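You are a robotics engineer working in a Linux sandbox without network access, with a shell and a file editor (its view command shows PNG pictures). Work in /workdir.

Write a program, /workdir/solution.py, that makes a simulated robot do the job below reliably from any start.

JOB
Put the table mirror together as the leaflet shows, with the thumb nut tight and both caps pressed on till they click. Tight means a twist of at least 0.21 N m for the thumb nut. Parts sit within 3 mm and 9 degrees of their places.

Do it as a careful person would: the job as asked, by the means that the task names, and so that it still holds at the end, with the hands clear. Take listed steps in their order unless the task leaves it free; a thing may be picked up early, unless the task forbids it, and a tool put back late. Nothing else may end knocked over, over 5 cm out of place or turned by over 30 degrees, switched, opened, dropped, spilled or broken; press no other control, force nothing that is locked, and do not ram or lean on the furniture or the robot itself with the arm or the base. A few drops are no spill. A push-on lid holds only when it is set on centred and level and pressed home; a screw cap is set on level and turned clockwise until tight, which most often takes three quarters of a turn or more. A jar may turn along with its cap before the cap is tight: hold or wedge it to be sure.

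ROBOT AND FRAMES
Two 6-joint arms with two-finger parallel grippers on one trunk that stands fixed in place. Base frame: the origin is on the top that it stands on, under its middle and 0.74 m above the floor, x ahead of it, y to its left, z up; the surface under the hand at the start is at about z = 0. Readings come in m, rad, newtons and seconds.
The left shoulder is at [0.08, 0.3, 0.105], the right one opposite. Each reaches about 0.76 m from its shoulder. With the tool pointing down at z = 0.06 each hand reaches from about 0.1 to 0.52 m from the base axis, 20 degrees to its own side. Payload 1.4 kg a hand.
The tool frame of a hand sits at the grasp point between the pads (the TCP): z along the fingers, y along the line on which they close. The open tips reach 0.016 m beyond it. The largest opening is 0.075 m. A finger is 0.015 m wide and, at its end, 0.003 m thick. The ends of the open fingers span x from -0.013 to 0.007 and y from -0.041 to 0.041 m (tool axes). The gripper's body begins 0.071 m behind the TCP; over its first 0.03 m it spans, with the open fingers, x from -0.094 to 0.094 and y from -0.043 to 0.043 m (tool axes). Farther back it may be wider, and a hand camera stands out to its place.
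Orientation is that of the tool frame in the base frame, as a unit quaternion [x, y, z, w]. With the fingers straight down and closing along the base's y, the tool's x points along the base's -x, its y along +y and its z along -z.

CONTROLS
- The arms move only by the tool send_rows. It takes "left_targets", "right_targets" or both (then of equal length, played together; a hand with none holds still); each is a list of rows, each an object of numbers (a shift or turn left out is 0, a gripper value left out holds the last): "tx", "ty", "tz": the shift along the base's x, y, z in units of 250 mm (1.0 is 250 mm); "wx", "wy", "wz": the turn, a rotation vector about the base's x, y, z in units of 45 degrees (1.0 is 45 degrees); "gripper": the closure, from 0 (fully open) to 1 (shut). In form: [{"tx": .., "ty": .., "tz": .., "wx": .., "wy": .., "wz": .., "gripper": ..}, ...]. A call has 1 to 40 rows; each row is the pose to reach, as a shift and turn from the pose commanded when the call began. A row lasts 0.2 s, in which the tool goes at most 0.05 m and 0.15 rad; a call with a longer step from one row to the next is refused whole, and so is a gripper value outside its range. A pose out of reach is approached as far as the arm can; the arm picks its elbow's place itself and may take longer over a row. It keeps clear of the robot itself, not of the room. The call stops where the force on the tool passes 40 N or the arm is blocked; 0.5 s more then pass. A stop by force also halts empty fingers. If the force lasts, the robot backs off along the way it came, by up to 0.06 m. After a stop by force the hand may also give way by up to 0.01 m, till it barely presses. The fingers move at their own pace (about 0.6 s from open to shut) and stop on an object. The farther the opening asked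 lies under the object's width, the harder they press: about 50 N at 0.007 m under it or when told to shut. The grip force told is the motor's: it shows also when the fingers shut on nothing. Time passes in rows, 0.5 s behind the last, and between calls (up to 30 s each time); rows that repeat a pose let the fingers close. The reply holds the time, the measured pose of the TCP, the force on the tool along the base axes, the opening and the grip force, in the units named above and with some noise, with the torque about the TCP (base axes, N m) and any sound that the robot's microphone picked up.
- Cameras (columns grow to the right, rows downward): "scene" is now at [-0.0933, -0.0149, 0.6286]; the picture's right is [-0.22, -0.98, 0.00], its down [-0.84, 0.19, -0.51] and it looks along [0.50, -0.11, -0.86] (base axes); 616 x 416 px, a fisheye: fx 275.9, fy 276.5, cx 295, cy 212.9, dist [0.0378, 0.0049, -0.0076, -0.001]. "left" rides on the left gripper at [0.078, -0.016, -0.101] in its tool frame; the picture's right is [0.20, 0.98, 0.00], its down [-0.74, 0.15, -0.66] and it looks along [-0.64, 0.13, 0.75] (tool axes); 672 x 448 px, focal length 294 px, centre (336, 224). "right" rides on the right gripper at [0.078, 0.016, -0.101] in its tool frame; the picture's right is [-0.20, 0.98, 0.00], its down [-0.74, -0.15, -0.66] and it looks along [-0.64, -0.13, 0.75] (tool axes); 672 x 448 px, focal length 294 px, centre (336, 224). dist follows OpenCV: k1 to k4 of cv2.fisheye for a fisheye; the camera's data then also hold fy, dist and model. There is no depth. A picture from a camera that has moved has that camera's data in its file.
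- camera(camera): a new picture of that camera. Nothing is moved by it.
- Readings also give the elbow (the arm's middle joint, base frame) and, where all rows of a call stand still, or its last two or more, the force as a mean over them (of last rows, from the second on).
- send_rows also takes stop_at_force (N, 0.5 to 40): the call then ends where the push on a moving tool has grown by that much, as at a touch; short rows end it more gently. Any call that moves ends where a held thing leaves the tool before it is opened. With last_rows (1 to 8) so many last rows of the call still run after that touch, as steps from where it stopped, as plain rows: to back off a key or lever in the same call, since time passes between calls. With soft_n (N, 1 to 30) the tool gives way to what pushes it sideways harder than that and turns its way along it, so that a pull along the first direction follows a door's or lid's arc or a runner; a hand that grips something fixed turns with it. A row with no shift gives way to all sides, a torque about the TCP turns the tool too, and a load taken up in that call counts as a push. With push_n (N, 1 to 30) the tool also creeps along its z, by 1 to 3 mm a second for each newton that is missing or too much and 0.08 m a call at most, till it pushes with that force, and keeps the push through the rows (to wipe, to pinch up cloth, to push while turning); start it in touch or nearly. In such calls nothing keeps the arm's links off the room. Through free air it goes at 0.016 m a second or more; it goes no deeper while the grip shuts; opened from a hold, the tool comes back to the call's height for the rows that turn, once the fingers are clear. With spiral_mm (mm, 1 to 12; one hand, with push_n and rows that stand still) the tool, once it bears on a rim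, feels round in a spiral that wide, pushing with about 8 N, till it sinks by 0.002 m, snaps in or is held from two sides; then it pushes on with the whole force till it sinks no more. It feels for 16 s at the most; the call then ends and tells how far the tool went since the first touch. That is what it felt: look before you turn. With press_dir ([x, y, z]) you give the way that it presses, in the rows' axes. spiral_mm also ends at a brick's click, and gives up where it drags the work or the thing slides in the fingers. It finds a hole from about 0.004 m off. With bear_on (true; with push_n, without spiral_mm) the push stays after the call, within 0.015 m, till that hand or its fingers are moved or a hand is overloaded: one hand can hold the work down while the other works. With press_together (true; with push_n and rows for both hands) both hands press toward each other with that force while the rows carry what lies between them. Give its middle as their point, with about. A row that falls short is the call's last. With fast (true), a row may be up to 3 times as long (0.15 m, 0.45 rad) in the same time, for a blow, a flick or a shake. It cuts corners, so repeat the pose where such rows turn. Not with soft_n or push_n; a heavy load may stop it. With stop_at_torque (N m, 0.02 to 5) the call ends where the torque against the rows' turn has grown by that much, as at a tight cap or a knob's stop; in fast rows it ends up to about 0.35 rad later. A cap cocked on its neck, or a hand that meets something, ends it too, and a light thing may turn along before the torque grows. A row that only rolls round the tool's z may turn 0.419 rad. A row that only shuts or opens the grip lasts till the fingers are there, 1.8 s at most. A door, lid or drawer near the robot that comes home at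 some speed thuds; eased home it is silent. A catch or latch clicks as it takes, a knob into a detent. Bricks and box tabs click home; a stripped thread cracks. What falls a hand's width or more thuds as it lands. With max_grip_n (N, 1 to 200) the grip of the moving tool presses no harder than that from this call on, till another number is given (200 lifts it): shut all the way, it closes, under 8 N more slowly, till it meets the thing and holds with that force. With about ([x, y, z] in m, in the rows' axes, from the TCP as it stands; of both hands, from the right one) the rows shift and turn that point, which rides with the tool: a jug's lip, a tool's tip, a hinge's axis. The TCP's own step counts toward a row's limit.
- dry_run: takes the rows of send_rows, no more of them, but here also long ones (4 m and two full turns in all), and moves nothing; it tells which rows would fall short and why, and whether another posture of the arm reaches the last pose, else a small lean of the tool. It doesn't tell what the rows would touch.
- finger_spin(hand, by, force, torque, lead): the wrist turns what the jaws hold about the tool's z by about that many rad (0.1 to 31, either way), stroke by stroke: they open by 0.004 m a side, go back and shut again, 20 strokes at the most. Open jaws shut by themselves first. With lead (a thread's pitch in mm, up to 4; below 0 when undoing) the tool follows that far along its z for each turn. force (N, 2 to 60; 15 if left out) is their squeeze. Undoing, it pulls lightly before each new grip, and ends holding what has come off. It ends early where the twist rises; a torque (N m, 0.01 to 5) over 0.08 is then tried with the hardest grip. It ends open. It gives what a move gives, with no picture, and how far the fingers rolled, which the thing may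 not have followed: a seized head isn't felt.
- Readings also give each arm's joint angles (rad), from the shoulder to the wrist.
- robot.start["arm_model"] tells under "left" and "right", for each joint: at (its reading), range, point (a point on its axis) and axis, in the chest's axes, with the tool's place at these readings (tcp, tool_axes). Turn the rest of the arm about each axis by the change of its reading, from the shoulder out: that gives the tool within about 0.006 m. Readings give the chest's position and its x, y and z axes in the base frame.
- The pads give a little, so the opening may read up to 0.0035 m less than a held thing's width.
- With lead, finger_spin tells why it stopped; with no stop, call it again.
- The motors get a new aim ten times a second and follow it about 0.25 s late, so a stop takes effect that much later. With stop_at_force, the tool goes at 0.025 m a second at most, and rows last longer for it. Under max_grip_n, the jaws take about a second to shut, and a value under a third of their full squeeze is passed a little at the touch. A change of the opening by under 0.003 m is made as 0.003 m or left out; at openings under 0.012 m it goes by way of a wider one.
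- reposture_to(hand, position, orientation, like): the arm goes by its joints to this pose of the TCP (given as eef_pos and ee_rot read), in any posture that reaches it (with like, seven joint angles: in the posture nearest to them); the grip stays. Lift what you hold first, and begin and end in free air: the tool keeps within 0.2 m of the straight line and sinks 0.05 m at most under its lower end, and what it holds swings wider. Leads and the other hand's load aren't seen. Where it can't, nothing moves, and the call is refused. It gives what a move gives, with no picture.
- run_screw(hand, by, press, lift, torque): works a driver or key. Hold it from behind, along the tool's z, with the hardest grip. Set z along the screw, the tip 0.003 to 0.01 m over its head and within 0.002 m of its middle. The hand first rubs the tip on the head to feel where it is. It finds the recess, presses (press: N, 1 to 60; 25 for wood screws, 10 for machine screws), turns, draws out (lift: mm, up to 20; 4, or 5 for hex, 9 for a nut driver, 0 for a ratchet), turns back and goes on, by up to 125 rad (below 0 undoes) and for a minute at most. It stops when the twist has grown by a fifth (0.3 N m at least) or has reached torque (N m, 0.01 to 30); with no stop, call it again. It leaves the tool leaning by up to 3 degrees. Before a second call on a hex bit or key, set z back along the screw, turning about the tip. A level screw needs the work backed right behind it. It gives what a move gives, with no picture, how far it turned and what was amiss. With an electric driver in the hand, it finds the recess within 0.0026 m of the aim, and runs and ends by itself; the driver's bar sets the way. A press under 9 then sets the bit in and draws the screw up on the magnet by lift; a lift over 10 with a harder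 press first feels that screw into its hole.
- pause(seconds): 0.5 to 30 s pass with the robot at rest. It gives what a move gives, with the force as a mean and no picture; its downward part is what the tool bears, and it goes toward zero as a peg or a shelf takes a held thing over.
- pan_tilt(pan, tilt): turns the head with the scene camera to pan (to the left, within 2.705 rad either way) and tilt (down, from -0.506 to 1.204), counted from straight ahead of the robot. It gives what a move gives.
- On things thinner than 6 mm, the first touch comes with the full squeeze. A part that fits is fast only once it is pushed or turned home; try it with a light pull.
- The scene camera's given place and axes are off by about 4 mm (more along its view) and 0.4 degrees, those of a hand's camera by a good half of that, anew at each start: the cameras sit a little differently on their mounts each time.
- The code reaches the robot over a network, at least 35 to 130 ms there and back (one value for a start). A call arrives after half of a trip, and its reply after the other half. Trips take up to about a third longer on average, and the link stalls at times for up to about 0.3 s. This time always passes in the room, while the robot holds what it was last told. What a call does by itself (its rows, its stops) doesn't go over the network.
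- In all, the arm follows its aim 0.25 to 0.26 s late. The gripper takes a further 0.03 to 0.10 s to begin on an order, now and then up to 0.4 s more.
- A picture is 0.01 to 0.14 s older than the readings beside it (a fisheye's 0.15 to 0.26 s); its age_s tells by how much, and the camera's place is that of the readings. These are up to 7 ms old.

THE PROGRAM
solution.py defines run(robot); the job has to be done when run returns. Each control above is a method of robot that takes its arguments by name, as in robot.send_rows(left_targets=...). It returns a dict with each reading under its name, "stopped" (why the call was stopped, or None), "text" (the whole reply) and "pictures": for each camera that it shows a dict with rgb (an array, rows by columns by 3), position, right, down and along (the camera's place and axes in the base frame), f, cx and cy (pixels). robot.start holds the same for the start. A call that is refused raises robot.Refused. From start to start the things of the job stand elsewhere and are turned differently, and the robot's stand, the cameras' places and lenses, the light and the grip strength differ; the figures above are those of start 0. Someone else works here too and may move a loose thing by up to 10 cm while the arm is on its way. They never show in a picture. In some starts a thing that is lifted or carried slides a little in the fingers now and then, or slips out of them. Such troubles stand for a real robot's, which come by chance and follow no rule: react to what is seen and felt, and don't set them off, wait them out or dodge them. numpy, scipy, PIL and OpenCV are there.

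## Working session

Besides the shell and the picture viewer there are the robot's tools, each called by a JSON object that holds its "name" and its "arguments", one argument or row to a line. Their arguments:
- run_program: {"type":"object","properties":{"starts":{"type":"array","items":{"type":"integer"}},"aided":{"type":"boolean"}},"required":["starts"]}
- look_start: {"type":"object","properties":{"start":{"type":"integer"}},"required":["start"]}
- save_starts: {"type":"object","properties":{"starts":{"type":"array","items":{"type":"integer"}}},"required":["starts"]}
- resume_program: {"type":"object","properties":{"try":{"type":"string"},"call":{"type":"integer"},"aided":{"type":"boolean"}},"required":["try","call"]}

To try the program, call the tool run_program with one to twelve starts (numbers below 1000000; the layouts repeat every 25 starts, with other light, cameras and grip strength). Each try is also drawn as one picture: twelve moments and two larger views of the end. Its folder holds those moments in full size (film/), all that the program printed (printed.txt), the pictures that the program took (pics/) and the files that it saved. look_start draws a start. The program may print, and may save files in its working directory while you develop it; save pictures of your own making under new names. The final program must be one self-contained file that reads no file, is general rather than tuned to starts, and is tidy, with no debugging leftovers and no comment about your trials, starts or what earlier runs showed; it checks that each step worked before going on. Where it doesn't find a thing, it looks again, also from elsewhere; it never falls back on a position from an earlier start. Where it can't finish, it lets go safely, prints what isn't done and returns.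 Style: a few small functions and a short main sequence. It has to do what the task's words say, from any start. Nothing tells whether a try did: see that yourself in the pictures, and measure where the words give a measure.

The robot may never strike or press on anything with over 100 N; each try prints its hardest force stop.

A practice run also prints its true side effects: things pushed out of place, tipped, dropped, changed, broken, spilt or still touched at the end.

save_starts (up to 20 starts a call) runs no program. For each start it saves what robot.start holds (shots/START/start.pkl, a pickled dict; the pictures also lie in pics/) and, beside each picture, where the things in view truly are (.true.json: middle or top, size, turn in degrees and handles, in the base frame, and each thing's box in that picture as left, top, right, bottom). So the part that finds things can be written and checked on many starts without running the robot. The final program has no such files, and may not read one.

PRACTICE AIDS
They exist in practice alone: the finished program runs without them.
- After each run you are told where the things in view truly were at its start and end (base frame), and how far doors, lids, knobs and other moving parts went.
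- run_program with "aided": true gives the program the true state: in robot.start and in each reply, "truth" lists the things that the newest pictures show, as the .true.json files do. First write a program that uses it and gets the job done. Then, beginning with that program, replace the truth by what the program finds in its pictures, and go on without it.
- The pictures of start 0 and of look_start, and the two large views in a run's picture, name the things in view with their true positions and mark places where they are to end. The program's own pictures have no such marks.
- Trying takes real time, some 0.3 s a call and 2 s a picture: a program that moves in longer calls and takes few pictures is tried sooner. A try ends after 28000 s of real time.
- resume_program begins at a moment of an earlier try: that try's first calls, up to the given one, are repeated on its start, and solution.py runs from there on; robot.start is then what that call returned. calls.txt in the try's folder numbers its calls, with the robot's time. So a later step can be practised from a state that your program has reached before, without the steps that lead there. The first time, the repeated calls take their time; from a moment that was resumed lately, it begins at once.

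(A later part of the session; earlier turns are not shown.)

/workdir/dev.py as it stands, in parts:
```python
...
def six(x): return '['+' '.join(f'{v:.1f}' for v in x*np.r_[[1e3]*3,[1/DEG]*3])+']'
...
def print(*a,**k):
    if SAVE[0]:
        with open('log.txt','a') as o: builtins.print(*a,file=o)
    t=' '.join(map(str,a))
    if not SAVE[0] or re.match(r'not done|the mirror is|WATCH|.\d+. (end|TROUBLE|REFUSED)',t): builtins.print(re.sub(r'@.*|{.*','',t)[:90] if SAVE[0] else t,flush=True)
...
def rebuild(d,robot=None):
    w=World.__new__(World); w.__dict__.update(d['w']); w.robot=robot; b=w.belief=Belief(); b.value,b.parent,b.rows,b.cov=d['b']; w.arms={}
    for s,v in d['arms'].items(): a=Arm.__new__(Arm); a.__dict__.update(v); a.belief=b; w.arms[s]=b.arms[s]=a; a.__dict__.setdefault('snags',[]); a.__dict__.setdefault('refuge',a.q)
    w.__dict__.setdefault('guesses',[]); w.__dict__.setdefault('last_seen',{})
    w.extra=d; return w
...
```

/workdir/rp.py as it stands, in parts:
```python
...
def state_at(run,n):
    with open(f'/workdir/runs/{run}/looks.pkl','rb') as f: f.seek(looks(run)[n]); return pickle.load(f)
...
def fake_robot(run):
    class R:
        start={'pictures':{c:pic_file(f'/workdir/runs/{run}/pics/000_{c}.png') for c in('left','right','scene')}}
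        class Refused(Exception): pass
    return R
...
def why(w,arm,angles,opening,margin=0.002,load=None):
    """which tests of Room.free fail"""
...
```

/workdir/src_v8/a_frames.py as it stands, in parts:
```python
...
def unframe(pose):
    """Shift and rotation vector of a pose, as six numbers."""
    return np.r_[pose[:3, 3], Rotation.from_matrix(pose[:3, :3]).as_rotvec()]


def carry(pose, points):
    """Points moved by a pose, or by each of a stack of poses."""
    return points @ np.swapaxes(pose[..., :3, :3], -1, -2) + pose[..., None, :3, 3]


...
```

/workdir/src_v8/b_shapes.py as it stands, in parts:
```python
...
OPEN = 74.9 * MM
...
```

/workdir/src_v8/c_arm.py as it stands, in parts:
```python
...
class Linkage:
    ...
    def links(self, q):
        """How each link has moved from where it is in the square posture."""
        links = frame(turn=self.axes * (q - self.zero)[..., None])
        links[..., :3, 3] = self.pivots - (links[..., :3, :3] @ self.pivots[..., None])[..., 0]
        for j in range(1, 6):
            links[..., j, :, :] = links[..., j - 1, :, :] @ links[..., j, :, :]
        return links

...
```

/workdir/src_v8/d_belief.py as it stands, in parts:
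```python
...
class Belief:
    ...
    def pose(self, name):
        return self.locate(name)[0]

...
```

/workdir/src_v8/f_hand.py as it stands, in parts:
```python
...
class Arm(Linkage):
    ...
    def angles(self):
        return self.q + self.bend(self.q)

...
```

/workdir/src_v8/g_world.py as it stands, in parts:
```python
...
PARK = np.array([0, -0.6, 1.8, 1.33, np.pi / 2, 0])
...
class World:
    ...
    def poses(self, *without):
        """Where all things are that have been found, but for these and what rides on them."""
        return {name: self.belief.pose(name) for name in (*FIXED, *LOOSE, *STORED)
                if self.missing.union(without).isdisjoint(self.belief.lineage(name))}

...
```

```bash
cd /workdir && cat src/h_plan.py src/c_arm.py
```

```text
# ---------------------------------------------------------------- planning

def behind_leaflet(world, points):
    """Where the wall may be: just behind the leaflet, but no nearer than the hands were at the start."""
    leaflet = world.belief.pose("leaflet")
    hands = [carry(inv(leaflet) @ arm.start_tool, SPREAD)[:, 1].max() - 0.01 for arm in world.arms.values()]
    return ((points[..., :2] - leaflet[:2, 3]) @ leaflet[:2, 1] > max(0.115, *hands)) & ("leaflet" not in world.missing)


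def from_shoulders(world, points):
    """How far points are from the upright axis of the nearer arm."""
    return np.min([norm(points[..., :2] - arm.pivots[0, :2], axis=-1) for arm in world.arms.values()], 0)


class Room:
    """Height map of what stands on the table, grown cell by cell so that balls can be looked up."""

    CELL, CORNER, SIZE = 2.5 * MM, np.array([-0.35, -0.8]), (540, 640)

    def __init__(self, world, poses):
        self.world = world
        heights = self.walls(world) * np.int16(1000)
        for name, pose in {**poses, "stand": frame()}.items():
            points = carry(pose, shape_of(name).points)
            np.maximum.at(heights, self.cells(points), (points[:, 2] / MM).astype(np.int16))
        maps, kernels = [heights], [cv2.getStructuringElement(k, (3, 3)) for k in (cv2.MORPH_CROSS, cv2.MORPH_RECT)]
        for k in range(28):
            maps.append(cv2.dilate(maps[-1], kernels[k % 2]))
        self.maps = np.array(maps)

    @classmethod
    def cells(cls, points):
        cells = np.clip(np.round((points[..., :2] - cls.CORNER) / cls.CELL), 0, np.array(cls.SIZE) - 1).astype(int)
        return cells[..., 0], cells[..., 1]

    @classmethod
    def walls(cls, world):
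        """Bars the space behind the leaflet, and all that is not near a place where a thing has been."""
        outside = np.ones(cls.SIZE, np.uint8)
        cv2.fillConvexPoly(outside, cv2.convexHull(np.int32(np.c_[cls.cells(np.array(world.places))[::-1]])), 0)
        grid = np.moveaxis(np.indices(cls.SIZE), 0, -1) * cls.CELL + cls.CORNER
        return (cv2.distanceTransform(outside, cv2.DIST_L2, 5) * cls.CELL > 0.15) | behind_leaflet(world, grid)

    def above(self, points, radii):
        """Height of balls over what is under or beside them."""
        growth = np.clip(np.ceil(radii / self.CELL - 0.01), 0, len(self.maps) - 1).astype(int)
        return points[..., 2] - self.maps[(growth, *self.cells(points))] * MM

    def free(self, arm, angles, margin, opening, load=None, other=None):
        """Which postures keep this margin to the room, and are clear of the robot itself."""
        margin = np.reshape(margin, (-1, 1))
        points = [(FINGER_POINTS + Y * width / 2) * [1, sign, 1] for width in np.ravel(opening) for sign in (-1, 1)]
        tools, (middles, radii) = arm.tool_at(angles), arm.balls(angles)
        points = carry(tools, np.vstack(points + ([] if load is None else [load])))
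        free = (self.above(points, margin) > margin - 2 * MM).all(1)
        for wide, deep in ((0.6, 1), (0.85, 0.8), (1, 0.53)):
            free &= (self.above(middles[:, 4:], wide * (radii[4:] + margin)) > deep * (radii[4:] + margin)).all(1)
        partner = self.world.partner(arm)
        fixed = np.r_[np.column_stack(partner.balls(partner.angles() if other is None else other)), MAST]
        fixed[:-len(MAST), 3] += np.where(np.arange(len(fixed) - len(MAST)) < 8, 0.012, 0.028)
        points = np.hstack([carry(tools, SPREAD), points[:, ::12]])
        middles, radii = np.hstack([middles, points]), np.r_[radii, np.full(points.shape[1], 0.005)]
        gaps = cdist(middles.reshape(-1, 3), fixed[:, :3]) - fixed[:, 3]
        free &= (gaps.min(1).reshape(len(angles), -1) > radii + 0.012 + margin).all(1)
        own = norm(middles[:, 16:, None] - middles[:, None, :6], axis=-1).min(2) - radii[0] - radii[16:]
        return free & (own > 0.002).all(1) & (arm.room_to_move(angles) > 0.035)

    def route(self, arm, goal, opening, load, margin):
        """Joint waypoints from the arm's posture to the goal, or None. Trees grow from both ends till they meet."""
        ends, rng = np.array([arm.angles(), goal]), self.world.rng

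        def advance(start, end):
            angles = np.linspace(start, end, int(norm((end - start) * REACH) / 0.008) + 2)
            away = cdist(angles * REACH, ends * REACH).min(1)
            free = self.free(arm, angles, np.clip(0.2 * away, 2 * MM, margin), opening, load) | (away < 8 * MM)
            return angles[np.argmin(np.r_[free[1:], False])]

        def grow(tree, target):
            branch = tree[cdist([branch[-1] * REACH for branch in tree], [target * REACH]).argmin()]
            tree.append(branch + [advance(branch[-1], target)])
            return tree[-1]

        def shortened(stops):
            kept = [0]
            while kept[-1] < len(stops) - 1:
                kept.append(next((k for k in range(len(stops) - 1, kept[-1] + 1, -1)
                                  if np.allclose(advance(stops[kept[-1]], stops[k]), stops[k])), kept[-1] + 1))
            return [stops[k] for k in kept]

        trees, target = [[[end]] for end in ends], goal
        for k in range(200):
            near, far = trees[k % 2], trees[1 - k % 2]
            out = grow(near, target)
            back = grow(far, out[-1])
            if np.allclose(out[-1], back[-1]):
                return shortened((out + back[-2::-1])[::-1 if k % 2 else 1])
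            target = far[rng.integers(len(far))][-1] + rng.normal(size=6) * rng.uniform(0.05, 0.3)
        return None


def grasps(name, height, yaws, pitches, x=0, back=0):
    """Tool poses in a part's frame, by style and by the part's symmetry; x and height are the pads'."""
    return [turns(name) @ frame(np.array([x, 0, height]) * MM, Z * yaw * DEG) @ spin(np.pi - pitch * DEG, Y)
            @ frame(-Z * (8 + back) * MM) for yaw in yaws for pitch in pitches]


def askew(styles):
    """The same grasps with the pads at a slant, for tight corners. The part swings square as they close."""
    slanted = [(style, spin(yaw * DEG) @ style @ PADS @ frame(-Z * abs(roll) / 3 * MM, X * roll * DEG) @ inv(PADS))
               for style in styles for roll in (-18, -9, 0, 9, 18) for yaw in range(-24, 25, 8)]
    return [new for old, new in slanted if old[0, :, 1] @ new[0, :, 1] > np.cos(18.5 * DEG)]


# The grasps in which a part can be fitted, and those that only serve to bring it nearer or to right it.
FITTING = {
    "foot": grasps("foot", 50, range(0, 180, 20), (0, 20, 35)),
    "column": grasps("column", 33, [15], (0, 15, 30, 45)),
    "crossbar": grasps("crossbar", 9.5, [0], (0, 12, -15)) + grasps("crossbar", 11, [0], (24, 36, -30)),
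    "nut": grasps("nut", 11, [15], [0]),
    "post": grasps("post", 42, [0, 90], (0, 15, 25, 35, 45, -20, -35)),
    "mirror": grasps("mirror", 0, [0], (0, 15, 25, 35, 45, -20, -35), back=8)
    + grasps("mirror", 0, [0], (25, 40, 55, -30), back=35),
    "cap": grasps("cap", 12, [0], (15, 22, 30, -20, -32)) + grasps("cap", 13, [0], (38, 45)),
}
STEEP = [sign * pitch for pitch in (50, 70, 90, 140, 160, 180) for sign in (1, -1)]
MAKESHIFT = {
    "foot": [],
    "column": grasps("column", 30, [15], STEEP[:6], back=3) + askew(grasps("column", 33, [15], (45, -40))),
    "crossbar": grasps("crossbar", 18, range(0, 360, 90), (0, 20, 40), x=80) + grasps("crossbar", 18, [90], STEEP, 80, 3),
    "nut": grasps("nut", 11, [15], [20]) + grasps("nut", 6, [15], STEEP, back=3)
    + askew(grasps("nut", 12.5, [15], (30, 43, -30, -40))),
    "post": grasps("post", 48, [0, 90], STEEP[:6], back=3),
    "mirror": [],
    "cap": grasps("cap", 10, [0], STEEP + [115, -115], back=3)
    + askew(grasps("cap", 13, [0], (32, 45, -35)) + grasps("cap", 10, [0], (55, 90, 125, -55, -90, -125, 145, -145), back=4)),
}
GRASPS = {name: np.array(FITTING[name] + MAKESHIFT[name]) for name in FITTING}
# How a part can rest on the table: tipped by so many degrees toward a direction; and how much further
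# it may be tipped when it is let go.
RESTS = {"foot": ([(0, 0)], 0), "column": ([(0, 15), (90, 15)], 10), "crossbar": ([(0, 90), (90, 90), (180, 90)], 15),
         "nut": ([(0, 15), (90, 15), (180, 15)], 15), "post": ([(0, 0), (90, 0), (90, 90)], 4), "mirror": ([], 0),
         "cap": ([(0, 0), (90, 0), (180, 0)], 15)}
# The steps in the leaflet's order: what the part sits on, its seat there (x, z), and its way into the seat.
SEATS = {"column": ("foot", 0, 16, 71), "crossbar": ("foot", 0, 66, 21), "nut": ("foot", 0, 75.7, 11.3),
         "post 1": ("crossbar", 80, 9.7, 22), "post 2": ("crossbar", -80, 9.7, 22), "mirror": ("crossbar", 0, 95.5, 22),
         "cap 1": ("post 1", 0, 94, 8), "cap 2": ("post 2", 0, 94, 8)}
STEPS = ("foot", *SEATS)
DEPTH = {"holder": 18, "rack": 12}
REST = {"nut": 7.7 * MM, "cap": 1 * MM}  # how far over its seat a part rests till it is turned or pressed
HOVER = 10 * MM
EASY = 3  # the usual effort of a step
RELAY = 3  # the effort of setting a part down on the way and taking it anew
BLIND = 9  # the effort of working on a cap with the mirror between it and the camera


def seat_on_parent(step):
    """The x axes of the posts and caps point toward the mirror."""
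    _, x, z, _ = SEATS[step]
    return frame(np.array([x, 0, z]) * MM, Z * np.pi * (x > 0))


def seat_on_foot(world, step):
    if step == "foot" or step in world.done:
        return world.belief.relate("foot", step)[0]
    return seat_on_foot(world, SEATS[step][0]) @ seat_on_parent(step)


def seat(world, step):
    """Where a part belongs now. The mirror goes between the tops of the posts, however these lean."""
    if step == "mirror":
        a, b = ((world.belief.pose(post) @ frame(Z * 0.102))[:3, 3] for post in ("post 1", "post 2"))
        return frame((a + b) / 2 - Z * 0.0162, Z * np.arctan2(a[1] - b[1], a[0] - b[0]))
    return world.belief.pose(SEATS[step][0]) @ seat_on_parent(step)


def lift_for(world, name):
    """How far a part must rise to be clear of what it stands on or in."""
    parent = world.belief.parent[name]
    return (0 if parent is None else DEPTH.get(parent) or SEATS[name][3]) * MM + HOVER


def gape(name):
    """How far the fingers open beside a part, or beside the nut on the foot."""
    return (WIDTH["nut" if name == "foot" else kind(name)] + 20) * MM


def styles_of(world, name):
    """The grasps for a part as it is now."""
    if world.handle(name) == kind(name):
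        return GRASPS[kind(name)]
    return world.belief.value["nut"] @ GRASPS["nut"][0].reshape(2, -1, 4, 4).swapaxes(0, 1)


def effort(arm, name, poses, holds, lift, room=None):
    """How awkward it is to hold a part at these poses and straight above; infinite where it can't be."""
    tools = poses @ holds
    costs, slant = np.full(tools.shape[:-2], np.inf), abs(tools[..., 2, 1])
    tips = (tools[..., 2, :3] @ TIP.T).min(-1) + tools[..., 2, 3] - slant * gape(name) / 2
    fine = (tools[..., 2, 2] < -0.5) & (slant < 0.4) & (tips > 1.4 * MM)
    if not fine.any():
        return costs
    tools = tools[fine]
    low, high = arm.solve(tools), arm.solve(frame(Z * lift) @ tools)
    leeway = np.minimum(arm.room_to_move(low), arm.room_to_move(high))
    cost = np.where(leeway > 0.05, 0.08 / np.clip(leeway - 0.03, 0.01, 0.4), np.inf)
    cost += np.interp(norm(tools[:, :2, 3] - arm.pivots[0, :2], axis=-1), [0.1, 0.19, 0.8], [2, 0.3, 1.2])
    cost += 1.5 * (1 + tools[:, 2, 2]) + 0.3 * (tools[:, 2, 0] > 0.1) + 2 * abs(tools[:, 2, 1])
    cost += sum(3 * np.exp(-(norm(low - snag, axis=-1) / 0.4) ** 2) for snag in arm.snags)
    for angles, margin, penalty in ((low, 0, np.inf), (high, 0, np.inf), (low, 3 * MM, 1)):
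        live = np.isfinite(cost)
        if room and live.any():
            free = room.free(arm, angles[live], margin, (WIDTH[kind(name)] * MM, gape(name)), other=PARK)
            cost[live] += np.where(free, 0, penalty)
    costs[fine] = cost
    return costs + BLIND * (kind(name) == "cap") * (poses[..., 2, 3] > 0.1) * (holds[..., 0, 0] > 0.5)


def efforts(world, name, poses, lift, room=None, seating=False, thorough=False):
    """Effort of holding a part at these poses, by arm and style of grasp. A cap is seated across the mirror."""
    styles, count = styles_of(world, name)[:, ::1 + (seating and kind(name) == "cap")], len(FITTING[kind(name)])
    costs = np.full(poses.shape[:-2] + (2, len(styles)), np.inf)
    for group in (slice(count), slice(count, count if seating else None)):
        if thorough or np.isinf(costs).all():
            costs[..., group] = np.stack([effort(arm, name, poses[..., None, None, :, :], styles[group], lift, room).min(-1)
                                          for arm in world.arms.values()], -2)
    costs[..., count:] += 1
    return costs + 2 * RELAY * np.maximum(0, np.arccos(np.clip(-styles[:, 0, 2, 2], -1, 1)) - 1)


def seat_efforts(world, step, seats, room=None):
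    return efforts(world, step, seats, SEATS[step][3] * MM + HOVER, room, seating=True)


def pick_efforts(world, name, poses, thorough=False):
    """The same for taking a part from among things at these poses."""
    room = Room(world, {other: pose for other, pose in poses.items() if name not in world.belief.lineage(other)})
    return efforts(world, name, poses[name], lift_for(world, name), room, thorough=thorough)


def least(costs):
    return costs.min((-1, -2))


def step_effort(step, picks, seats):
    """Effort of a whole step. Posts and mirror can't be set down on the way."""
    direct = least(picks + seats)
    return direct if step in STORED else np.minimum(direct, least(picks) + least(seats) + RELAY)


def spots(world, name, room, yaws, rest=np.eye(4)):
    """Places on a grid at which a part would rest on free table."""
    places = np.mgrid[0.1:0.5:0.02, -0.36:0.37:0.02, 0:1].reshape(3, -1).T
    places = frame(places[:, None], np.outer(yaws, Z) * DEG).reshape(-1, 4, 4)
    points = carry(places @ rest, shape_of(name).hull) * [1, 1, 0]
    points = np.concatenate([points * share + places[:, None, :3, 3] * (1 - share) for share in (1, 0.6, 0.2)], 1)
    return places[((from_shoulders(world, points) > 0.11) & (room.above(points, np.array(0.015)) >= 0)).all(1)]


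def site_effort(world, site, steps, picks):
    """Effort of these steps with the foot at a site, undoing them in thought from the last to the first."""
    start = world.poses()
    poses = {**start, **{step: site @ seat_on_foot(world, step) for step in STEPS[:STEPS.index(steps[-1]) + 1]}}
    room, total = Room(world, poses), 0
    if not all(room.free(arm, PARK[None], 15 * MM, OPEN, other=PARK) for arm in world.arms.values()):
        return np.inf
    for step in reversed(steps):
        if np.isfinite(total):
            place, poses[step] = poses[step], start[step]
            seats = seat_efforts(world, step, place, Room(world, poses))
            total += step_effort(step, pick_efforts(world, step, poses), seats)
    if np.isfinite(total) and not np.allclose(site[:2, 3], start["foot"][:2, 3]):
        total += least(picks["foot"] + pick_efforts(world, "foot", poses))
    return total


def choose_site(world, steps):
    """Where the foot should stand so that these steps are within easy reach, or None if no place suits."""
    picks = {name: pick_efforts(world, name, {**world.poses("foot", *steps[:k]), name: world.belief.pose(name)})
             for k, name in enumerate(steps)}
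    picks["foot"] = pick_efforts(world, "foot", world.poses())
    here = world.belief.pose("foot") @ turns("foot")[:1 if world.riders("foot") else 2]
    if world.done and site_effort(world, here[0], steps, picks) < EASY * len(steps):
        return here[0]
    sites = np.r_[here, spots(world, "foot", Room(world, world.poses("foot")), range(0, 360, 15))]
    costs = -1.0 * (np.arange(len(sites)) < len(here))
    for step in sorted(steps, key=lambda step: step not in STORED):
        live = np.isfinite(costs)
        if live.any():
            seats = seat_efforts(world, step, sites[live] @ seat_on_foot(world, step))
            costs[live] += step_effort(step, picks[step], seats)
    tried = [(np.inf, -1)]
    while np.isfinite(costs.min()) and len(tried) < 80 and np.isfinite([cost for cost, _ in tried]).sum() < 6:
        k = costs.argmin()
        tried.append((site_effort(world, sites[k], steps, picks), k))
        costs[norm((sites - sites[k])[:, :2] @ [0.06, 0, 0, 1], axis=1) < 0.03] += 0.5
        costs[k] = np.inf
    cost, k = min(tried)
    return sites[k] if np.isfinite(cost) else None


# ---------------------------------------------------------------- arm

class Linkage:
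    """Forward and inverse kinematics of one arm, for single postures or stacks of them."""

    SQUARE = np.array([0, 0, 1, 1, 1, 0]) * np.pi / 2  # upper arm upright, tool straight down

    def __init__(self, start, side):
        model = start["arm_model"][side]
        self.used = [j for j, axis in enumerate(model["axis"]) if any(axis)]
        self.zero, self.limits, pivots, axes = (
            np.array(model[key], float)[self.used] for key in ("at", "range", "point", "axis"))
        self.pivots, self.axes = pivots + start["chest position"], axes / norm(axes, axis=1)[:, None]
        self.start_tool = from_axes(np.add(model["tcp"], start["chest position"]), model["tool_axes"])
        links = self.links(self.SQUARE)
        self.pivots = carry(links, self.pivots[:, None])[:, 0]
        self.pivots[:, 1] = self.pivots[0, 1]
        self.pivots[4:] = self.pivots[5, 0], self.pivots[0, 1], self.pivots[4, 2]
        self.axes = np.round(links[:, :3, :3] @ self.axes[..., None])[..., 0]
        self.tool = frame((links[5] @ self.start_tool)[:3, 3], np.pi * Y)
        self.zero, self.drag = self.SQUARE, np.ones(6)
        self.limits[2, 0] = 0.35  # a little short of the stretched elbow

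    def links(self, q):
        """How each link has moved from where it is in the square posture."""
        links = frame(turn=self.axes * (q - self.zero)[..., None])
        links[..., :3, 3] = self.pivots - (links[..., :3, :3] @ self.pivots[..., None])[..., 0]
        for j in range(1, 6):
            links[..., j, :, :] = links[..., j - 1, :, :] @ links[..., j, :, :]
        return links

    def forward(self, q):
        return self.links(q)[..., 5, :, :] @ self.tool

    def inverse(self, tool):
        """Joint angles for tool pose(s); beyond reach they lie outside the joints' ranges."""
        moved = tool @ inv(self.tool)
        wrist = carry(moved, self.pivots[5:])[..., 0, :] - self.pivots[0]
        heading = np.arctan2(wrist[..., 1], wrist[..., 0])
        m = spin(-heading) @ moved
        pitch = np.arctan2(m[..., 0, 2], m[..., 2, 2])
        in_plane = (self.pivots - self.pivots[0]) @ [1j, 0, 1]
        upper, fore, drop = np.diff(in_plane[1:5])
        span = wrist[..., 2] + 1j * norm(wrist[..., :2], axis=-1) - drop * np.exp(1j * pitch) - in_plane[1]
        cosine = (abs(span) ** 2 - abs(upper) ** 2 - abs(fore) ** 2) / (2 * abs(upper * fore))
        elbow = np.arccos(np.clip(cosine, -1, 1)) - np.angle(fore / upper)
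        shoulder = np.angle(span / (upper + fore * np.exp(1j * elbow)))
        angles = np.stack([heading, shoulder, elbow, pitch - shoulder - elbow,
                           np.arcsin(np.clip(-m[..., 1, 2], -1, 1)), np.arctan2(m[..., 1, 0], m[..., 1, 1])], -1)
        return self.zero + angles * self.axes.sum(1)

    def leeway(self, q):
        return np.minimum(q - self.limits[:, 0], self.limits[:, 1] - q).min(-1)

    def jacobian(self, q):
        """Motion of the tool, in its own frame, for a turn of each joint."""
        links = inv(self.forward(q)) @ self.links(q)
        axes = (links[:, :3, :3] @ self.axes[..., None])[..., 0]
        return np.c_[np.cross(carry(links, self.pivots[:, None])[:, 0], axes), axes].T

    def gravity(self, q):
        """Torque of the arm's own weight about each joint."""
        links, p = self.links(q), self.pivots
        centres = np.array([p[0], (p[1] + p[2]) / 2, (p[2] + p[3]) / 2, p[3], p[4], p[5] - [0.009, 0, 0.076]])
        weights = 9.81 * np.array([0, 1.5, 1, 0.45, 0.4, 0.7])[:, None]
        centres, pivots = (carry(links, x[:, None])[..., 0, :] for x in (centres, p))
        arms = np.flip(np.cumsum(np.flip(weights * centres, -2), -2), -2) - np.cumsum(weights[::-1], 0)[::-1] * pivots
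        return ((links[..., :3, :3] @ self.axes[..., None])[..., 0] * np.cross(arms, -Z)).sum(-1)

    def give(self, q, force):
        """How far beyond a posture the joints must aim for the pads to push down with this force."""
        push = self.forward(q)[2, :3] * -force
        return self.jacobian(q).T @ np.r_[push, np.cross(Z * 8 * MM, push)] / [80, 80, 80, 10, 10, 10]

    def friction(self, q):
        """How far each joint trails its aim."""
        load = np.array([0, 2, 1.5, 8, 0, 0]) * abs(self.gravity(q))
        return self.drag * (np.array([5, 5, 6, 9, 10, 10]) + load) * 1e-3
```

```bash
cd /workdir && cat t_r.py; cat rp.py | head -80; ls runs/040_start342 | head -40; sed -n 490,512p runs/040_start342/calls.txt | cut -c1-200
```

```text
from rp import *
for n in (116,117):
    d=state_at('039_start303',n); w=rebuild(d,fake_robot('039_start303')); arm=w.arms['right']
    builtins.print(n,arm.angles(),arm.q,six(unframe(w.belief.pose('right'))),arm.refuge,w.arms['left'].angles(),w.missing,w.unsure,why(w,arm,arm.angles(),OPEN))
for n in (119,122,125):
    d=pickle.load(gzip.open(f'runs/039_start303/ck_{n}.pkl')); w=rebuild(d,fake_robot('039_start303')); arm=w.arms['right']
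    builtins.print(n,d['n'],arm.angles(),arm.q,six(unframe(w.belief.pose('right'))),arm.refuge,why(w,arm,arm.angles(),OPEN))
"""replay helpers: load(run) -> dict n->state ; world_at(run,n) -> (w, view, pic)"""
import sys,json,glob,time
exec(open('/workdir/core.py').read()+open('/workdir/dev.py').read())
from PIL import Image
import functools
@functools.lru_cache(4)
def looks(run):
    out={}
    with open(f'/workdir/runs/{run}/looks.pkl','rb') as f:
        while True:
            try: p=f.tell(); d=pickle.load(f); out[d['n']]=p
            except EOFError: return out
def state_at(run,n):
    with open(f'/workdir/runs/{run}/looks.pkl','rb') as f: f.seek(looks(run)[n]); return pickle.load(f)
def picture(run,k):
    fs=[f for f in sorted(glob.glob(f'/workdir/runs/{run}/pics/*.png')) if not f.split('/')[-1].startswith('000_')]
    return pic_file(fs[k-1])
def pic_file(f):
    j=json.load(open(f[:-4]+'.json')); j['rgb']=np.array(Image.open(f).convert('RGB')); j['file']=f; return j
def fake_robot(run):
    class R:
        start={'pictures':{c:pic_file(f'/workdir/runs/{run}/pics/000_{c}.png') for c in('left','right','scene')}}
        class Refused(Exception): pass
    return R
def world_at(run,n):
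    d=state_at(run,n); w=rebuild(d,fake_robot(run)); pic=picture(run,d['pic']); Proxy.n=n; Proxy.truth=d['truth']
    return w,w.view(d['camera'],pic)
def crop(view,name,sc=5,half=45,names=None,extra={}):
    u=view.project(view.things[name][None,:3,3])[0].round().astype(int); im=overlay(view,names,sc,extra); raw=overlay(view,['x'],sc)
    def c(i): i=np.pad(i,((half*sc,)*2,(half*sc,)*2,(0,0))); x,y=np.clip(u,0,np.array(view.rgb.shape[1::-1])-1); return i[y*sc:(y+2*half)*sc,x*sc:(x+2*half)*sc]
    return np.vstack([c(raw),c(im)])
def show(ims,f='/tmp/a.png'): Image.fromarray(np.hstack(ims) if isinstance(ims,list) else ims).save(f)
def why(w,arm,angles,opening,margin=0.002,load=None):
    """which tests of Room.free fail"""
    out=[]; angles=angles[None]
    for n,p in {**w.poses(arm.held),'walls':None}.items():
        room=Room(w,{} if p is None else {n:p})
        if p is not None: room.maps[room.maps==1000]=0
        pts=carry(arm.tool_at(angles),np.vstack([(FINGER_POINTS + Y * width / 2) * [1, sign, 1] for width in np.ravel(opening) for sign in (-1, 1)]))
        m,r=arm.balls(angles); a=(room.above(pts,np.array([[margin]]))-margin+2*MM)[0]
        if a.min()<0: out.append(f'{n}: finger {a.min()*1e3:.0f} {(a<0).sum()}')
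        for wide, deep in ((0.6, 1), (0.85, 0.8), (1, 0.53)):
            a=(room.above(m[:,4:],wide*(r[4:]+margin))-deep*(r[4:]+margin))[0]
            if a.min()<0: out.append(f'{n}: balls {np.flatnonzero(a<0)+4} {a.min()*1e3:.0f}')
    m,r=arm.balls(angles); own=(norm(m[:,16:,None]-m[:,None,:6],axis=-1).min(2)-r[0]-r[16:])[0]
    return out,f'own {own.min()*1e3:.0f}',f'lee {arm.room_to_move(angles)[0]:.3f}'
calls.txt
ck_017.pkl
ck_045.pkl
ck_067.pkl
ck_139.pkl
ck_147.pkl
ck_175.pkl
ck_330.pkl
ck_359.pkl
ck_394.pkl
ck_428.pkl
ck_465.pkl
ck_495.pkl
ck_499.pkl
ck_503.pkl
ck_507.pkl
film
film.png
log.txt
looks.pkl
pics
printed.txt
solution.py
490 971.5 s send_rows
491 971.5 s camera
492 983.9 s send_rows
493 985.2 s send_rows
494 989.6 s send_rows
495 992.6 s send_rows
496 992.6 s camera
497 1003.8 s send_rows
498 1008.4 s send_rows
499 1013.1 s send_rows
500 1013.2 s camera
501 1025.5 s send_rows
502 1029.9 s send_rows
503 1033.7 s send_rows
504 1033.8 s camera
505 1044.4 s send_rows
506 1048.2 s send_rows
507 1051.5 s send_rows
508 1051.6 s camera
509 1060.2 s send_rows
510 1065.4 s send_rows
511 1065.5 s camera
512 1068.3 s send_rows
```

```bash
cd /workdir && cat src/d_belief.py | sed -n 1,5p; cat src/f_hand.py; cat > t_r2.py <<'E'
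from rp import *
run='040_start342'
for n in (491,496,500,504,508,511):
    d=state_at(run,n); w=rebuild(d,fake_robot(run)); arm=w.arms['left']
    builtins.print(n,arm.angles().round(2),arm.q.round(2),six(unframe(w.belief.pose('left'))),arm.refuge.round(2),w.missing,w.unsure,why(w,arm,arm.angles(),OPEN), arm.opening)
builtins.print({k:(v[:3,3]*1000).round() for k,v in w.poses().items()})
builtins.print(arm.limits)
E
OMP_NUM_THREADS=1 timeout 120 python t_r2.py
```

```text
# ---------------------------------------------------------------- what is where

class Belief:
    """Kalman filter over a tree of frames and the joints' error terms, six numbers each."""

def between(stops, count):
    """Evenly spaced points from each stop to the next."""
    return np.vstack([np.linspace(a, b, count) for a, b in zip(stops, stops[1:])])


# Balls (middle and radius) that cover the gripper behind its fingers, and the mast of the head.
PALM = np.array([(x, y, -85, 17) for x in (-80, -55, -30, -5) for y in (-27, -9, 9, 27)]
                + [(-44, 0, -115, 36), (-44, 0, -145, 36), (15, 0, -112, 20), (45, 0, -116, 20)]) * MM
# The robot keeps its body clear of the fingers as if they were fully open.
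SPREAD = np.array([(x, y * sign, z) for x, y, z in ((-94, 64, -88), (-42, 64, -88), (10, 64, -88), (-64, 60, -50), (7, 60, -50),
                                                    (-15, 44, -10), (0, 40, 14)) for sign in (-1, 1)]) * MM
MAST = np.linspace((0, 0, 0, 0.048), (-0.08, 0, 0.4, 0.03), 12)
FINGER_POINTS = np.vstack([between(np.r_[loop, loop[:1]], 2 + int(np.ptp(loop[:, 0]) / 12))
                           for loop in between(FINGER_LOOPS, 3).reshape(-1, 4, 3)[1::2]]) * MM
TIP = FINGER_LOOPS[:2, :2].reshape(-1, 3) * MM
PLAY, FLEX = spread(0.4, 0.08), spread(1.5, 0.1)  # how far the tool strays from its reckoned pose: always, and at times
REACH = np.array([0.4, 0.4, 0.35, 0.25, 0.2, 0.12])  # about how far a turn of each joint moves the hand


def closure(opening):
    return float(np.clip(1 - opening / OPEN, 0, 1))


class Arm(Linkage):
    """One arm with its gripper. q are its readings; angles are what the joints truly have."""

    def __init__(self, start, side, belief):
        super().__init__(start, side)
        self.side, self.belief, self.held, self.snags = side, belief, None, []
        self.q, self.opening = self.inverse(self.start_tool), start[side + "_grip_width"]
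        self.heading, self.slack, self.pressed, self.refuge = np.zeros(6), np.zeros(6), np.zeros(6), self.q
        picture = start["pictures"][side]
        self.mount = inv(self.start_tool) @ camera_pose(picture)
        belief.arms[side] = self
        belief.define(side + " base", frame(), spread(0, 0))
        belief.loosen(side + " base", spread(3, [0.7, 1.2, 0.7]), frame(self.pivots[0]))
        belief.define(side + " offset", np.zeros(6), np.array([15, 15, 18, 60, 50, 50]) * 1e-3)
        belief.define(side + " sag", np.array([0, 0.8, 2.5, 6, 9, 1]) * 1e-3, np.array([0.1, 1, 1, 3, 3, 1]) * 1e-3)
        belief.define(side + " slack", -np.array([2.5, 0.8, 0.5, 0.5, 1, 1]) * 1e-3, np.r_[1.5, [0.7] * 5] * 1e-3)
        belief.define(side, frame(), PLAY, side + " base")
        belief.define(side + " camera", self.mount, spread(2, 0.3), side)
        belief.define("hand " + side, frame(), spread(0.15, 0.1), side)

    def terms(self, q):
        return (self.side + " offset", 1), (self.side + " sag", self.gravity(q)), (self.side + " slack", self.slack)

    def bend(self, q):
        """True joint angles less the readings."""
        return sum(self.belief.value[term] * factor for term, factor in self.terms(q))

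    def angles(self):
        return self.q + self.bend(self.q)

    def tool_at(self, angles):
        return self.belief.value[self.side + " base"] @ self.forward(angles) @ self.belief.value[self.side]

    def solve(self, tool):
        return self.inverse(inv(self.belief.value[self.side + " base"]) @ tool @ inv(self.belief.value[self.side]))

    def room_to_move(self, angles):
        return self.leeway(angles - self.bend(self.q))

    def moved(self, q):
        """Takes in new readings."""
        change, self.q = q - self.q, q
        self.slack = np.clip(self.slack + change / np.maximum(-self.belief.value[self.side + " slack"], 1e-3), -1, 1)
        self.belief.fade(self.side, np.exp(-min(norm(change), 0.01) * 8 - norm(change) * 3), PLAY)

    def balls(self, angles):
        """Middles and radii of balls over base and upper arm (8), forearm (8), wrist, palm and camera."""
        links, share = self.links(angles), np.eye(6)
        limbs = np.r_[share[:1], between(share[1:4], 7), share[4:5]] @ carry(links, self.pivots[:, None])[..., 0, :]
        motor = carry(links[..., 3, :, :], self.pivots[4:5] + 0.07 * X)
        hand = np.r_[PALM, np.c_[carry(self.mount, square(9, 9, -12) * MM), [14 * MM] * 4]]
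        middles = np.concatenate([limbs, motor, carry(self.tool_at(angles), hand[:, :3])], -2)
        return middles, np.r_[[0.05] * 8, [0.042] * 8, 0.035, hand[:, 3]]


491 [ 0.02 -0.61  1.81  1.33  1.6   0.02] [ 0.01 -0.61  1.81  1.27  1.57 -0.07] [248.5 302.0 242.7 -0.9 144.3 1.0] [ 0.   -0.6   1.8   1.33  1.57  0.  ] set() set() ([], 'own 58', 'lee 0.266') 0.075
496 [ 2.3  -1.07  2.28  1.4   2.76  0.87] [ 2.31 -1.07  2.28  1.35  2.74  0.79] [137.3 164.4 213.5 56.4 95.1 -30.7] [ 0.   -0.6   1.8   1.33  1.57  0.  ] set() set() (['walls: balls [7 8] -809', 'walls: balls [7 8] -795'], 'own -9', 'lee 0.187') 0.043
500 [ 2.1  -1.02  2.24  1.35  2.66  0.73] [ 2.09 -1.02  2.24  1.3   2.64  0.65] [149.6 172.0 214.3 55.2 99.3 -21.8] [ 0.   -0.6   1.8   1.33  1.57  0.  ] set() set() (['walls: balls [7] -809', 'walls: balls [7 8] -798', 'walls: balls [7 8] -784'], 'own -7', 'lee 0.237') 0.043
504 [ 1.84 -1.    2.2   1.33  2.53  0.61] [ 1.84 -1.    2.21  1.28  2.5   0.52] [163.9 188.3 210.8 52.5 106.4 -13.8] [ 0.   -0.6   1.8   1.33  1.57  0.  ] set() set() (['walls: balls [7] -804', 'walls: balls [7 8] -793', 'walls: balls [7 8] -779'], 'own -6', 'lee 0.257') 0.043
508 [ 1.65 -0.95  2.15  1.33  2.43  0.56] [ 1.65 -0.94  2.16  1.27  2.41  0.47] [172.2 195.4 214.5 48.2 112.3 -9.2] [ 0.   -0.6   1.8   1.33  1.57  0.  ] set() set() (['walls: balls [7] -782', 'walls: balls [7 8] -768'], 'own 5', 'lee 0.266') 0.043
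511 [ 1.32 -0.07  2.1   0.51  1.07 -0.61] [ 1.31 -0.07  2.1   0.45  1.04 -0.7 ] [102.8 -51.8 99.7 129.2 74.8 -51.3] [ 1.31 -0.07  2.09  0.5   1.05 -0.6 ] set() set() ([], 'own 151', 'lee 0.952') 0.043
{'leaflet': array([589.,  89.,  -0.]), 'rack': array([ 595., -242.,    0.]), 'holder': array([268.,  83.,   0.]), 'foot': array([199., -59.,  -0.]), 'crossbar': array([199., -59.,  66.]), 'column': array([199., -59.,  16.]), 'cap 1': array([ 172., -135.,  171.]), 'cap 2': array([ 99., -61.,   0.]), 'nut': array([199., -59.,  76.]), 'post 1': array([ 173., -135.,   76.]), 'post 2': array([224.,  16.,  76.]), 'mirror': array([199., -58., 162.])}
[[-2.58  3.02]
 [-1.54  2.06]
 [ 0.35  3.05]
 [-1.54  1.54]
 [ 0.03  3.11]
 [-2.06  2.06]]
```

```bash
cd /workdir && cat dev.py | head -120; cat > t_r2.py <<'E'
from rp import *
run='040_start342'
d=state_at(run,491); w=rebuild(d,fake_robot(run)); arm=w.arms['left']
def radius(a):
    wr=carry(arm.links(a)[...,3,:,:],arm.pivots[4:5])[...,0,:]-arm.pivots[0]
    return wr[...,0]*np.cos(a[...,0])+wr[...,1]*np.sin(a[...,0])
builtins.print(radius(PARK), radius(np.array([2.31,-1.07,2.28,1.35,2.74,0.79])), arm.pivots)
goal=np.array([1.31,-0.07,2.09,0.5,1.05,-0.6])
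for n in (491,511):
    d=state_at(run,n); w2=rebuild(d,fake_robot(run)); builtins.print(w2.arms['left'].refuge, w2.arms['left'].q)
E
OMP_NUM_THREADS=1 timeout 120 python t_r2.py
```

```text
import pickle,time,threading,os,sys,gzip
np.set_printoptions(precision=2,suppress=True,linewidth=170)
def truth_objs(truth):
    out={}; posts=[]; cnt={}
    for t in truth:
        n=t['name'].split()[-1]; c=np.array(t['centre'],float); R=Z*t['yaw']*DEG
        if n!='mirror': c[2]=0.008 if n=='post' else 0
        else: c[2]=0.080; out['rack']=frame([c[0],c[1],0],R)
        if n=='post': posts.append(c); Rp=R
        if n in('post','cap'): cnt[n]=cnt.get(n,0)+1; n=f'{n} {cnt[n]}'
        out[n]=frame(c,R)
    if len(posts)==2: out['holder']=frame([*np.mean(posts,0)[:2],0],Rp)
    return out
def overlay(view,names=None,sc=2,extra={}):
    im=cv2.resize(view.rgb.astype(np.uint8),None,fx=sc,fy=sc,interpolation=cv2.INTER_CUBIC)
    for n,T in {**view.things,**extra}.items():
        if n.split()[0] in('palm','finger','stand') or (names and n not in names): continue
        P,N,rim=view.outline(n,T)[:3]
        for u,r in zip(view.project(carry(T,P)),rim):
            x,y=((u+0.5)*sc-0.5).round().astype(int); cv2.rectangle(im,(x,y),(x+(sc>2),y+(sc>2)),(0,255,0) if r else (255,0,255),-1)
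    return im
def from_truth(w,things,noise=None):
    for n,T in truth_objs(things).items():
        if n in STORED: continue
        sy=shape_of(n).symmetry; w.put(n,T,spread([3,3,0.1],[0.1,0.1,{12:10,4:30}.get(sy,3)])); w.missing.discard(n); w.places.append(T[:3,3])
T00=time.time(); W=[]; WALL=collections.Counter(); SAVE=[False]
def watchdog(sec):
    def bye(): print('WATCHDOG',flush=True); os._exit(1)
    t=threading.Timer(sec,bye); t.daemon=True; t.start()
def six(x): return '['+' '.join(f'{v:.1f}' for v in x*np.r_[[1e3]*3,[1/DEG]*3])+']'
import builtins
def print(*a,**k):
    if SAVE[0]:
        with open('log.txt','a') as o: builtins.print(*a,file=o)
    t=' '.join(map(str,a))
    if not SAVE[0] or re.match(r'not done|the mirror is|WATCH|.\d+. (end|TROUBLE|REFUSED)',t): builtins.print(re.sub(r'@.*|{.*','',t)[:90] if SAVE[0] else t,flush=True)
def say(*a): print(f'[{Proxy.n}]',*[six(x) if isinstance(x,np.ndarray) and x.shape==(6,) else x for x in a],flush=True)
def log(*a):
    if W: flush(W[0])
    say(*a)
class Proxy:
    n=0; pics=0; truth=None
    def __init__(s,robot): s.r=robot; s.start=robot.start; s.Refused=robot.Refused
    def __getattr__(s,k):
        f=getattr(s.r,k)
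        def g(**kw):
            t0=time.time(); Proxy.n+=1
            try: o=f(**kw)
            except s.Refused as e: log('REFUSED',str(e)[:300]); raise
            WALL[k]+=time.time()-t0; WALL['n '+k]+=1
            if k=='camera': Proxy.truth=o.get('truth'); Proxy.pics+=1
            else: s.last=o
            t=o.get('text','')
            if k not in('camera','dry_run'):
                extra=[l for l in t.split('\n') if l and not re.match(r'(t|left_.*|right_.*|chest.*|head.*|truth.*):',l) and 'joints allow' not in l and 'stops so far' not in l]
                if o.get('stopped') or extra: log(k,'STOP' if o.get('stopped') else '',' | '.join(extra)[:400])
            return o
        return g
def state(w):
    b=w.belief
    return dict(n=Proxy.n,b=(b.value,b.parent,b.rows,b.cov),w={k:v for k,v in w.__dict__.items() if k not in('robot','belief','arms','last_view','extra','grip')},arms={s:{k:v for k,v in a.__dict__.items() if k!='belief'} for s,a in w.arms.items()})
def checkpoint(w,label,**extra):
    if SAVE[0]: pickle.dump({**state(w),**extra},gzip.open(f'ck_{Proxy.n:03d}.pkl','wb',1)); log('CHECKPOINT',label,f'{time.time()-T00:.0f}s')
def rebuild(d,robot=None):
    w=World.__new__(World); w.__dict__.update(d['w']); w.robot=robot; b=w.belief=Belief(); b.value,b.parent,b.rows,b.cov=d['b']; w.arms={}
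    for s,v in d['arms'].items(): a=Arm.__new__(Arm); a.__dict__.update(v); a.belief=b; w.arms[s]=b.arms[s]=a; a.__dict__.setdefault('snags',[]); a.__dict__.setdefault('refuge',a.q)
    w.__dict__.setdefault('guesses',[]); w.__dict__.setdefault('last_seen',{})
    w.extra=d; return w
def restore(robot,path):
    d=pickle.load(gzip.open(path)); w=rebuild(d,robot); Proxy.n=d['n']
    if robot:
        q=[a.q for a in w.arms.values()]
        if 'left_eef_pos' in robot.start: w.take(robot.start)
        log('restored',[((a.q-x)*1e3).round().tolist() for a,x in zip(w.arms.values(),q)])
    return w
def wrap(owner,name):
    def deco(f):
        old=owner[name] if isinstance(owner,dict) else getattr(owner,name)
        g=lambda *a,**k:f(old,*a,**k)
        owner.__setitem__(name,g) if isinstance(owner,dict) else setattr(owner,name,g)
    return deco
G=globals(); FITS=[]
def short(n): return n[:3]+(n[-1] if ' ' in n else '')
@wrap(World,'seek')
def _(f,w,view,name,near):
    r=f(w,view,name,near)
    if r is not near: view.near=f'{near.share*99:.0f}>{norm((r.pose-near.pose)[:3,3])*1e3:.0f}mm>'
    return r
@wrap(World,'measure')
def _(f,w,view,name,*a):
    view.near=None; r=f(w,view,name,*a); fit=view.fits[name]
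    if r is not None: view.notes=getattr(view,'notes',[])+[f"{'' if r else '!'}{short(name)} {view.near or ''}{fit.share*99:.0f}/{fit.count:.0f}"+('' if r or name not in view.things else f' p{view.presence(name):.1f}')]
    return r
def truth_error(w,name,truth):
    if name not in w.poses() or name in FIXED: return ''
    P=w.belief.pose(name); pts=shape_of(name).points; c=carry(P,(pts.min(0)+pts.max(0))[None]/2)[0]
    ts=[t for t in truth if t['name'].split()[-1]==kind(name)]
    if not ts: return ''
    t=min(ts,key=lambda t:norm(t['centre']-c)); e=(c-t['centre'])*1e3; arc=360/shape_of(name).symmetry
    dy=(np.degrees(np.arctan2(P[1,0],P[0,0]))-t['yaw']+arc/2)%arc-arc/2
    return f"{short(name)}({e[0]:.0f},{e[1]:.0f},{e[2]:.0f} y{dy:.0f} t{np.degrees(np.arccos(min(P[2,2],1))):.0f}/{t['tilt']})"
def flush(w):
    v=w.__dict__.pop('last_view',None)
    if v is not None:
        e=' '.join(filter(None,[truth_error(w,n,v.truth) for n in getattr(v,'needed',[])])) if v.truth else ''
        print(f'[{v.n}] look',v.camera[0],' '.join(getattr(v,'notes',[])),'|',e,flush=True)
@wrap(World,'view')
def _(f,w,*a):
    flush(w); v=w.last_view=f(w,*a); v.n=Proxy.n; v.truth=Proxy.truth; W[:]=[w]
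    if SAVE[0]:
        with open('looks.pkl','ab') as o: pickle.dump({**state(w),'camera':a[0],'pic':Proxy.pics,'truth':Proxy.truth},o)
    return v
@wrap(World,'look')
def _(f,w,arm,*needed):
    try: return f(w,arm,*needed)
    finally:
        if hasattr(w,'last_view'): w.last_view.needed=list(dict.fromkeys(needed)); flush(w)
@wrap(G,'best_guess')
def _(f,w,view,name):
    s,T=f(w,view,name)
0.1199730162824327 -0.0034173318344709186 [[0.06 0.3  0.06]
 [0.08 0.3  0.11]
 [0.08 0.3  0.37]
 [0.32 0.3  0.43]
 [0.32 0.3  0.36]
 [0.32 0.3  0.36]]
[ 0.   -0.6   1.8   1.33  1.57  0.  ] [ 0.01 -0.61  1.81  1.27  1.57 -0.07]
[ 1.31 -0.07  2.09  0.5   1.05 -0.6 ] [ 1.31 -0.07  2.1   0.45  1.04 -0.7 ]
```

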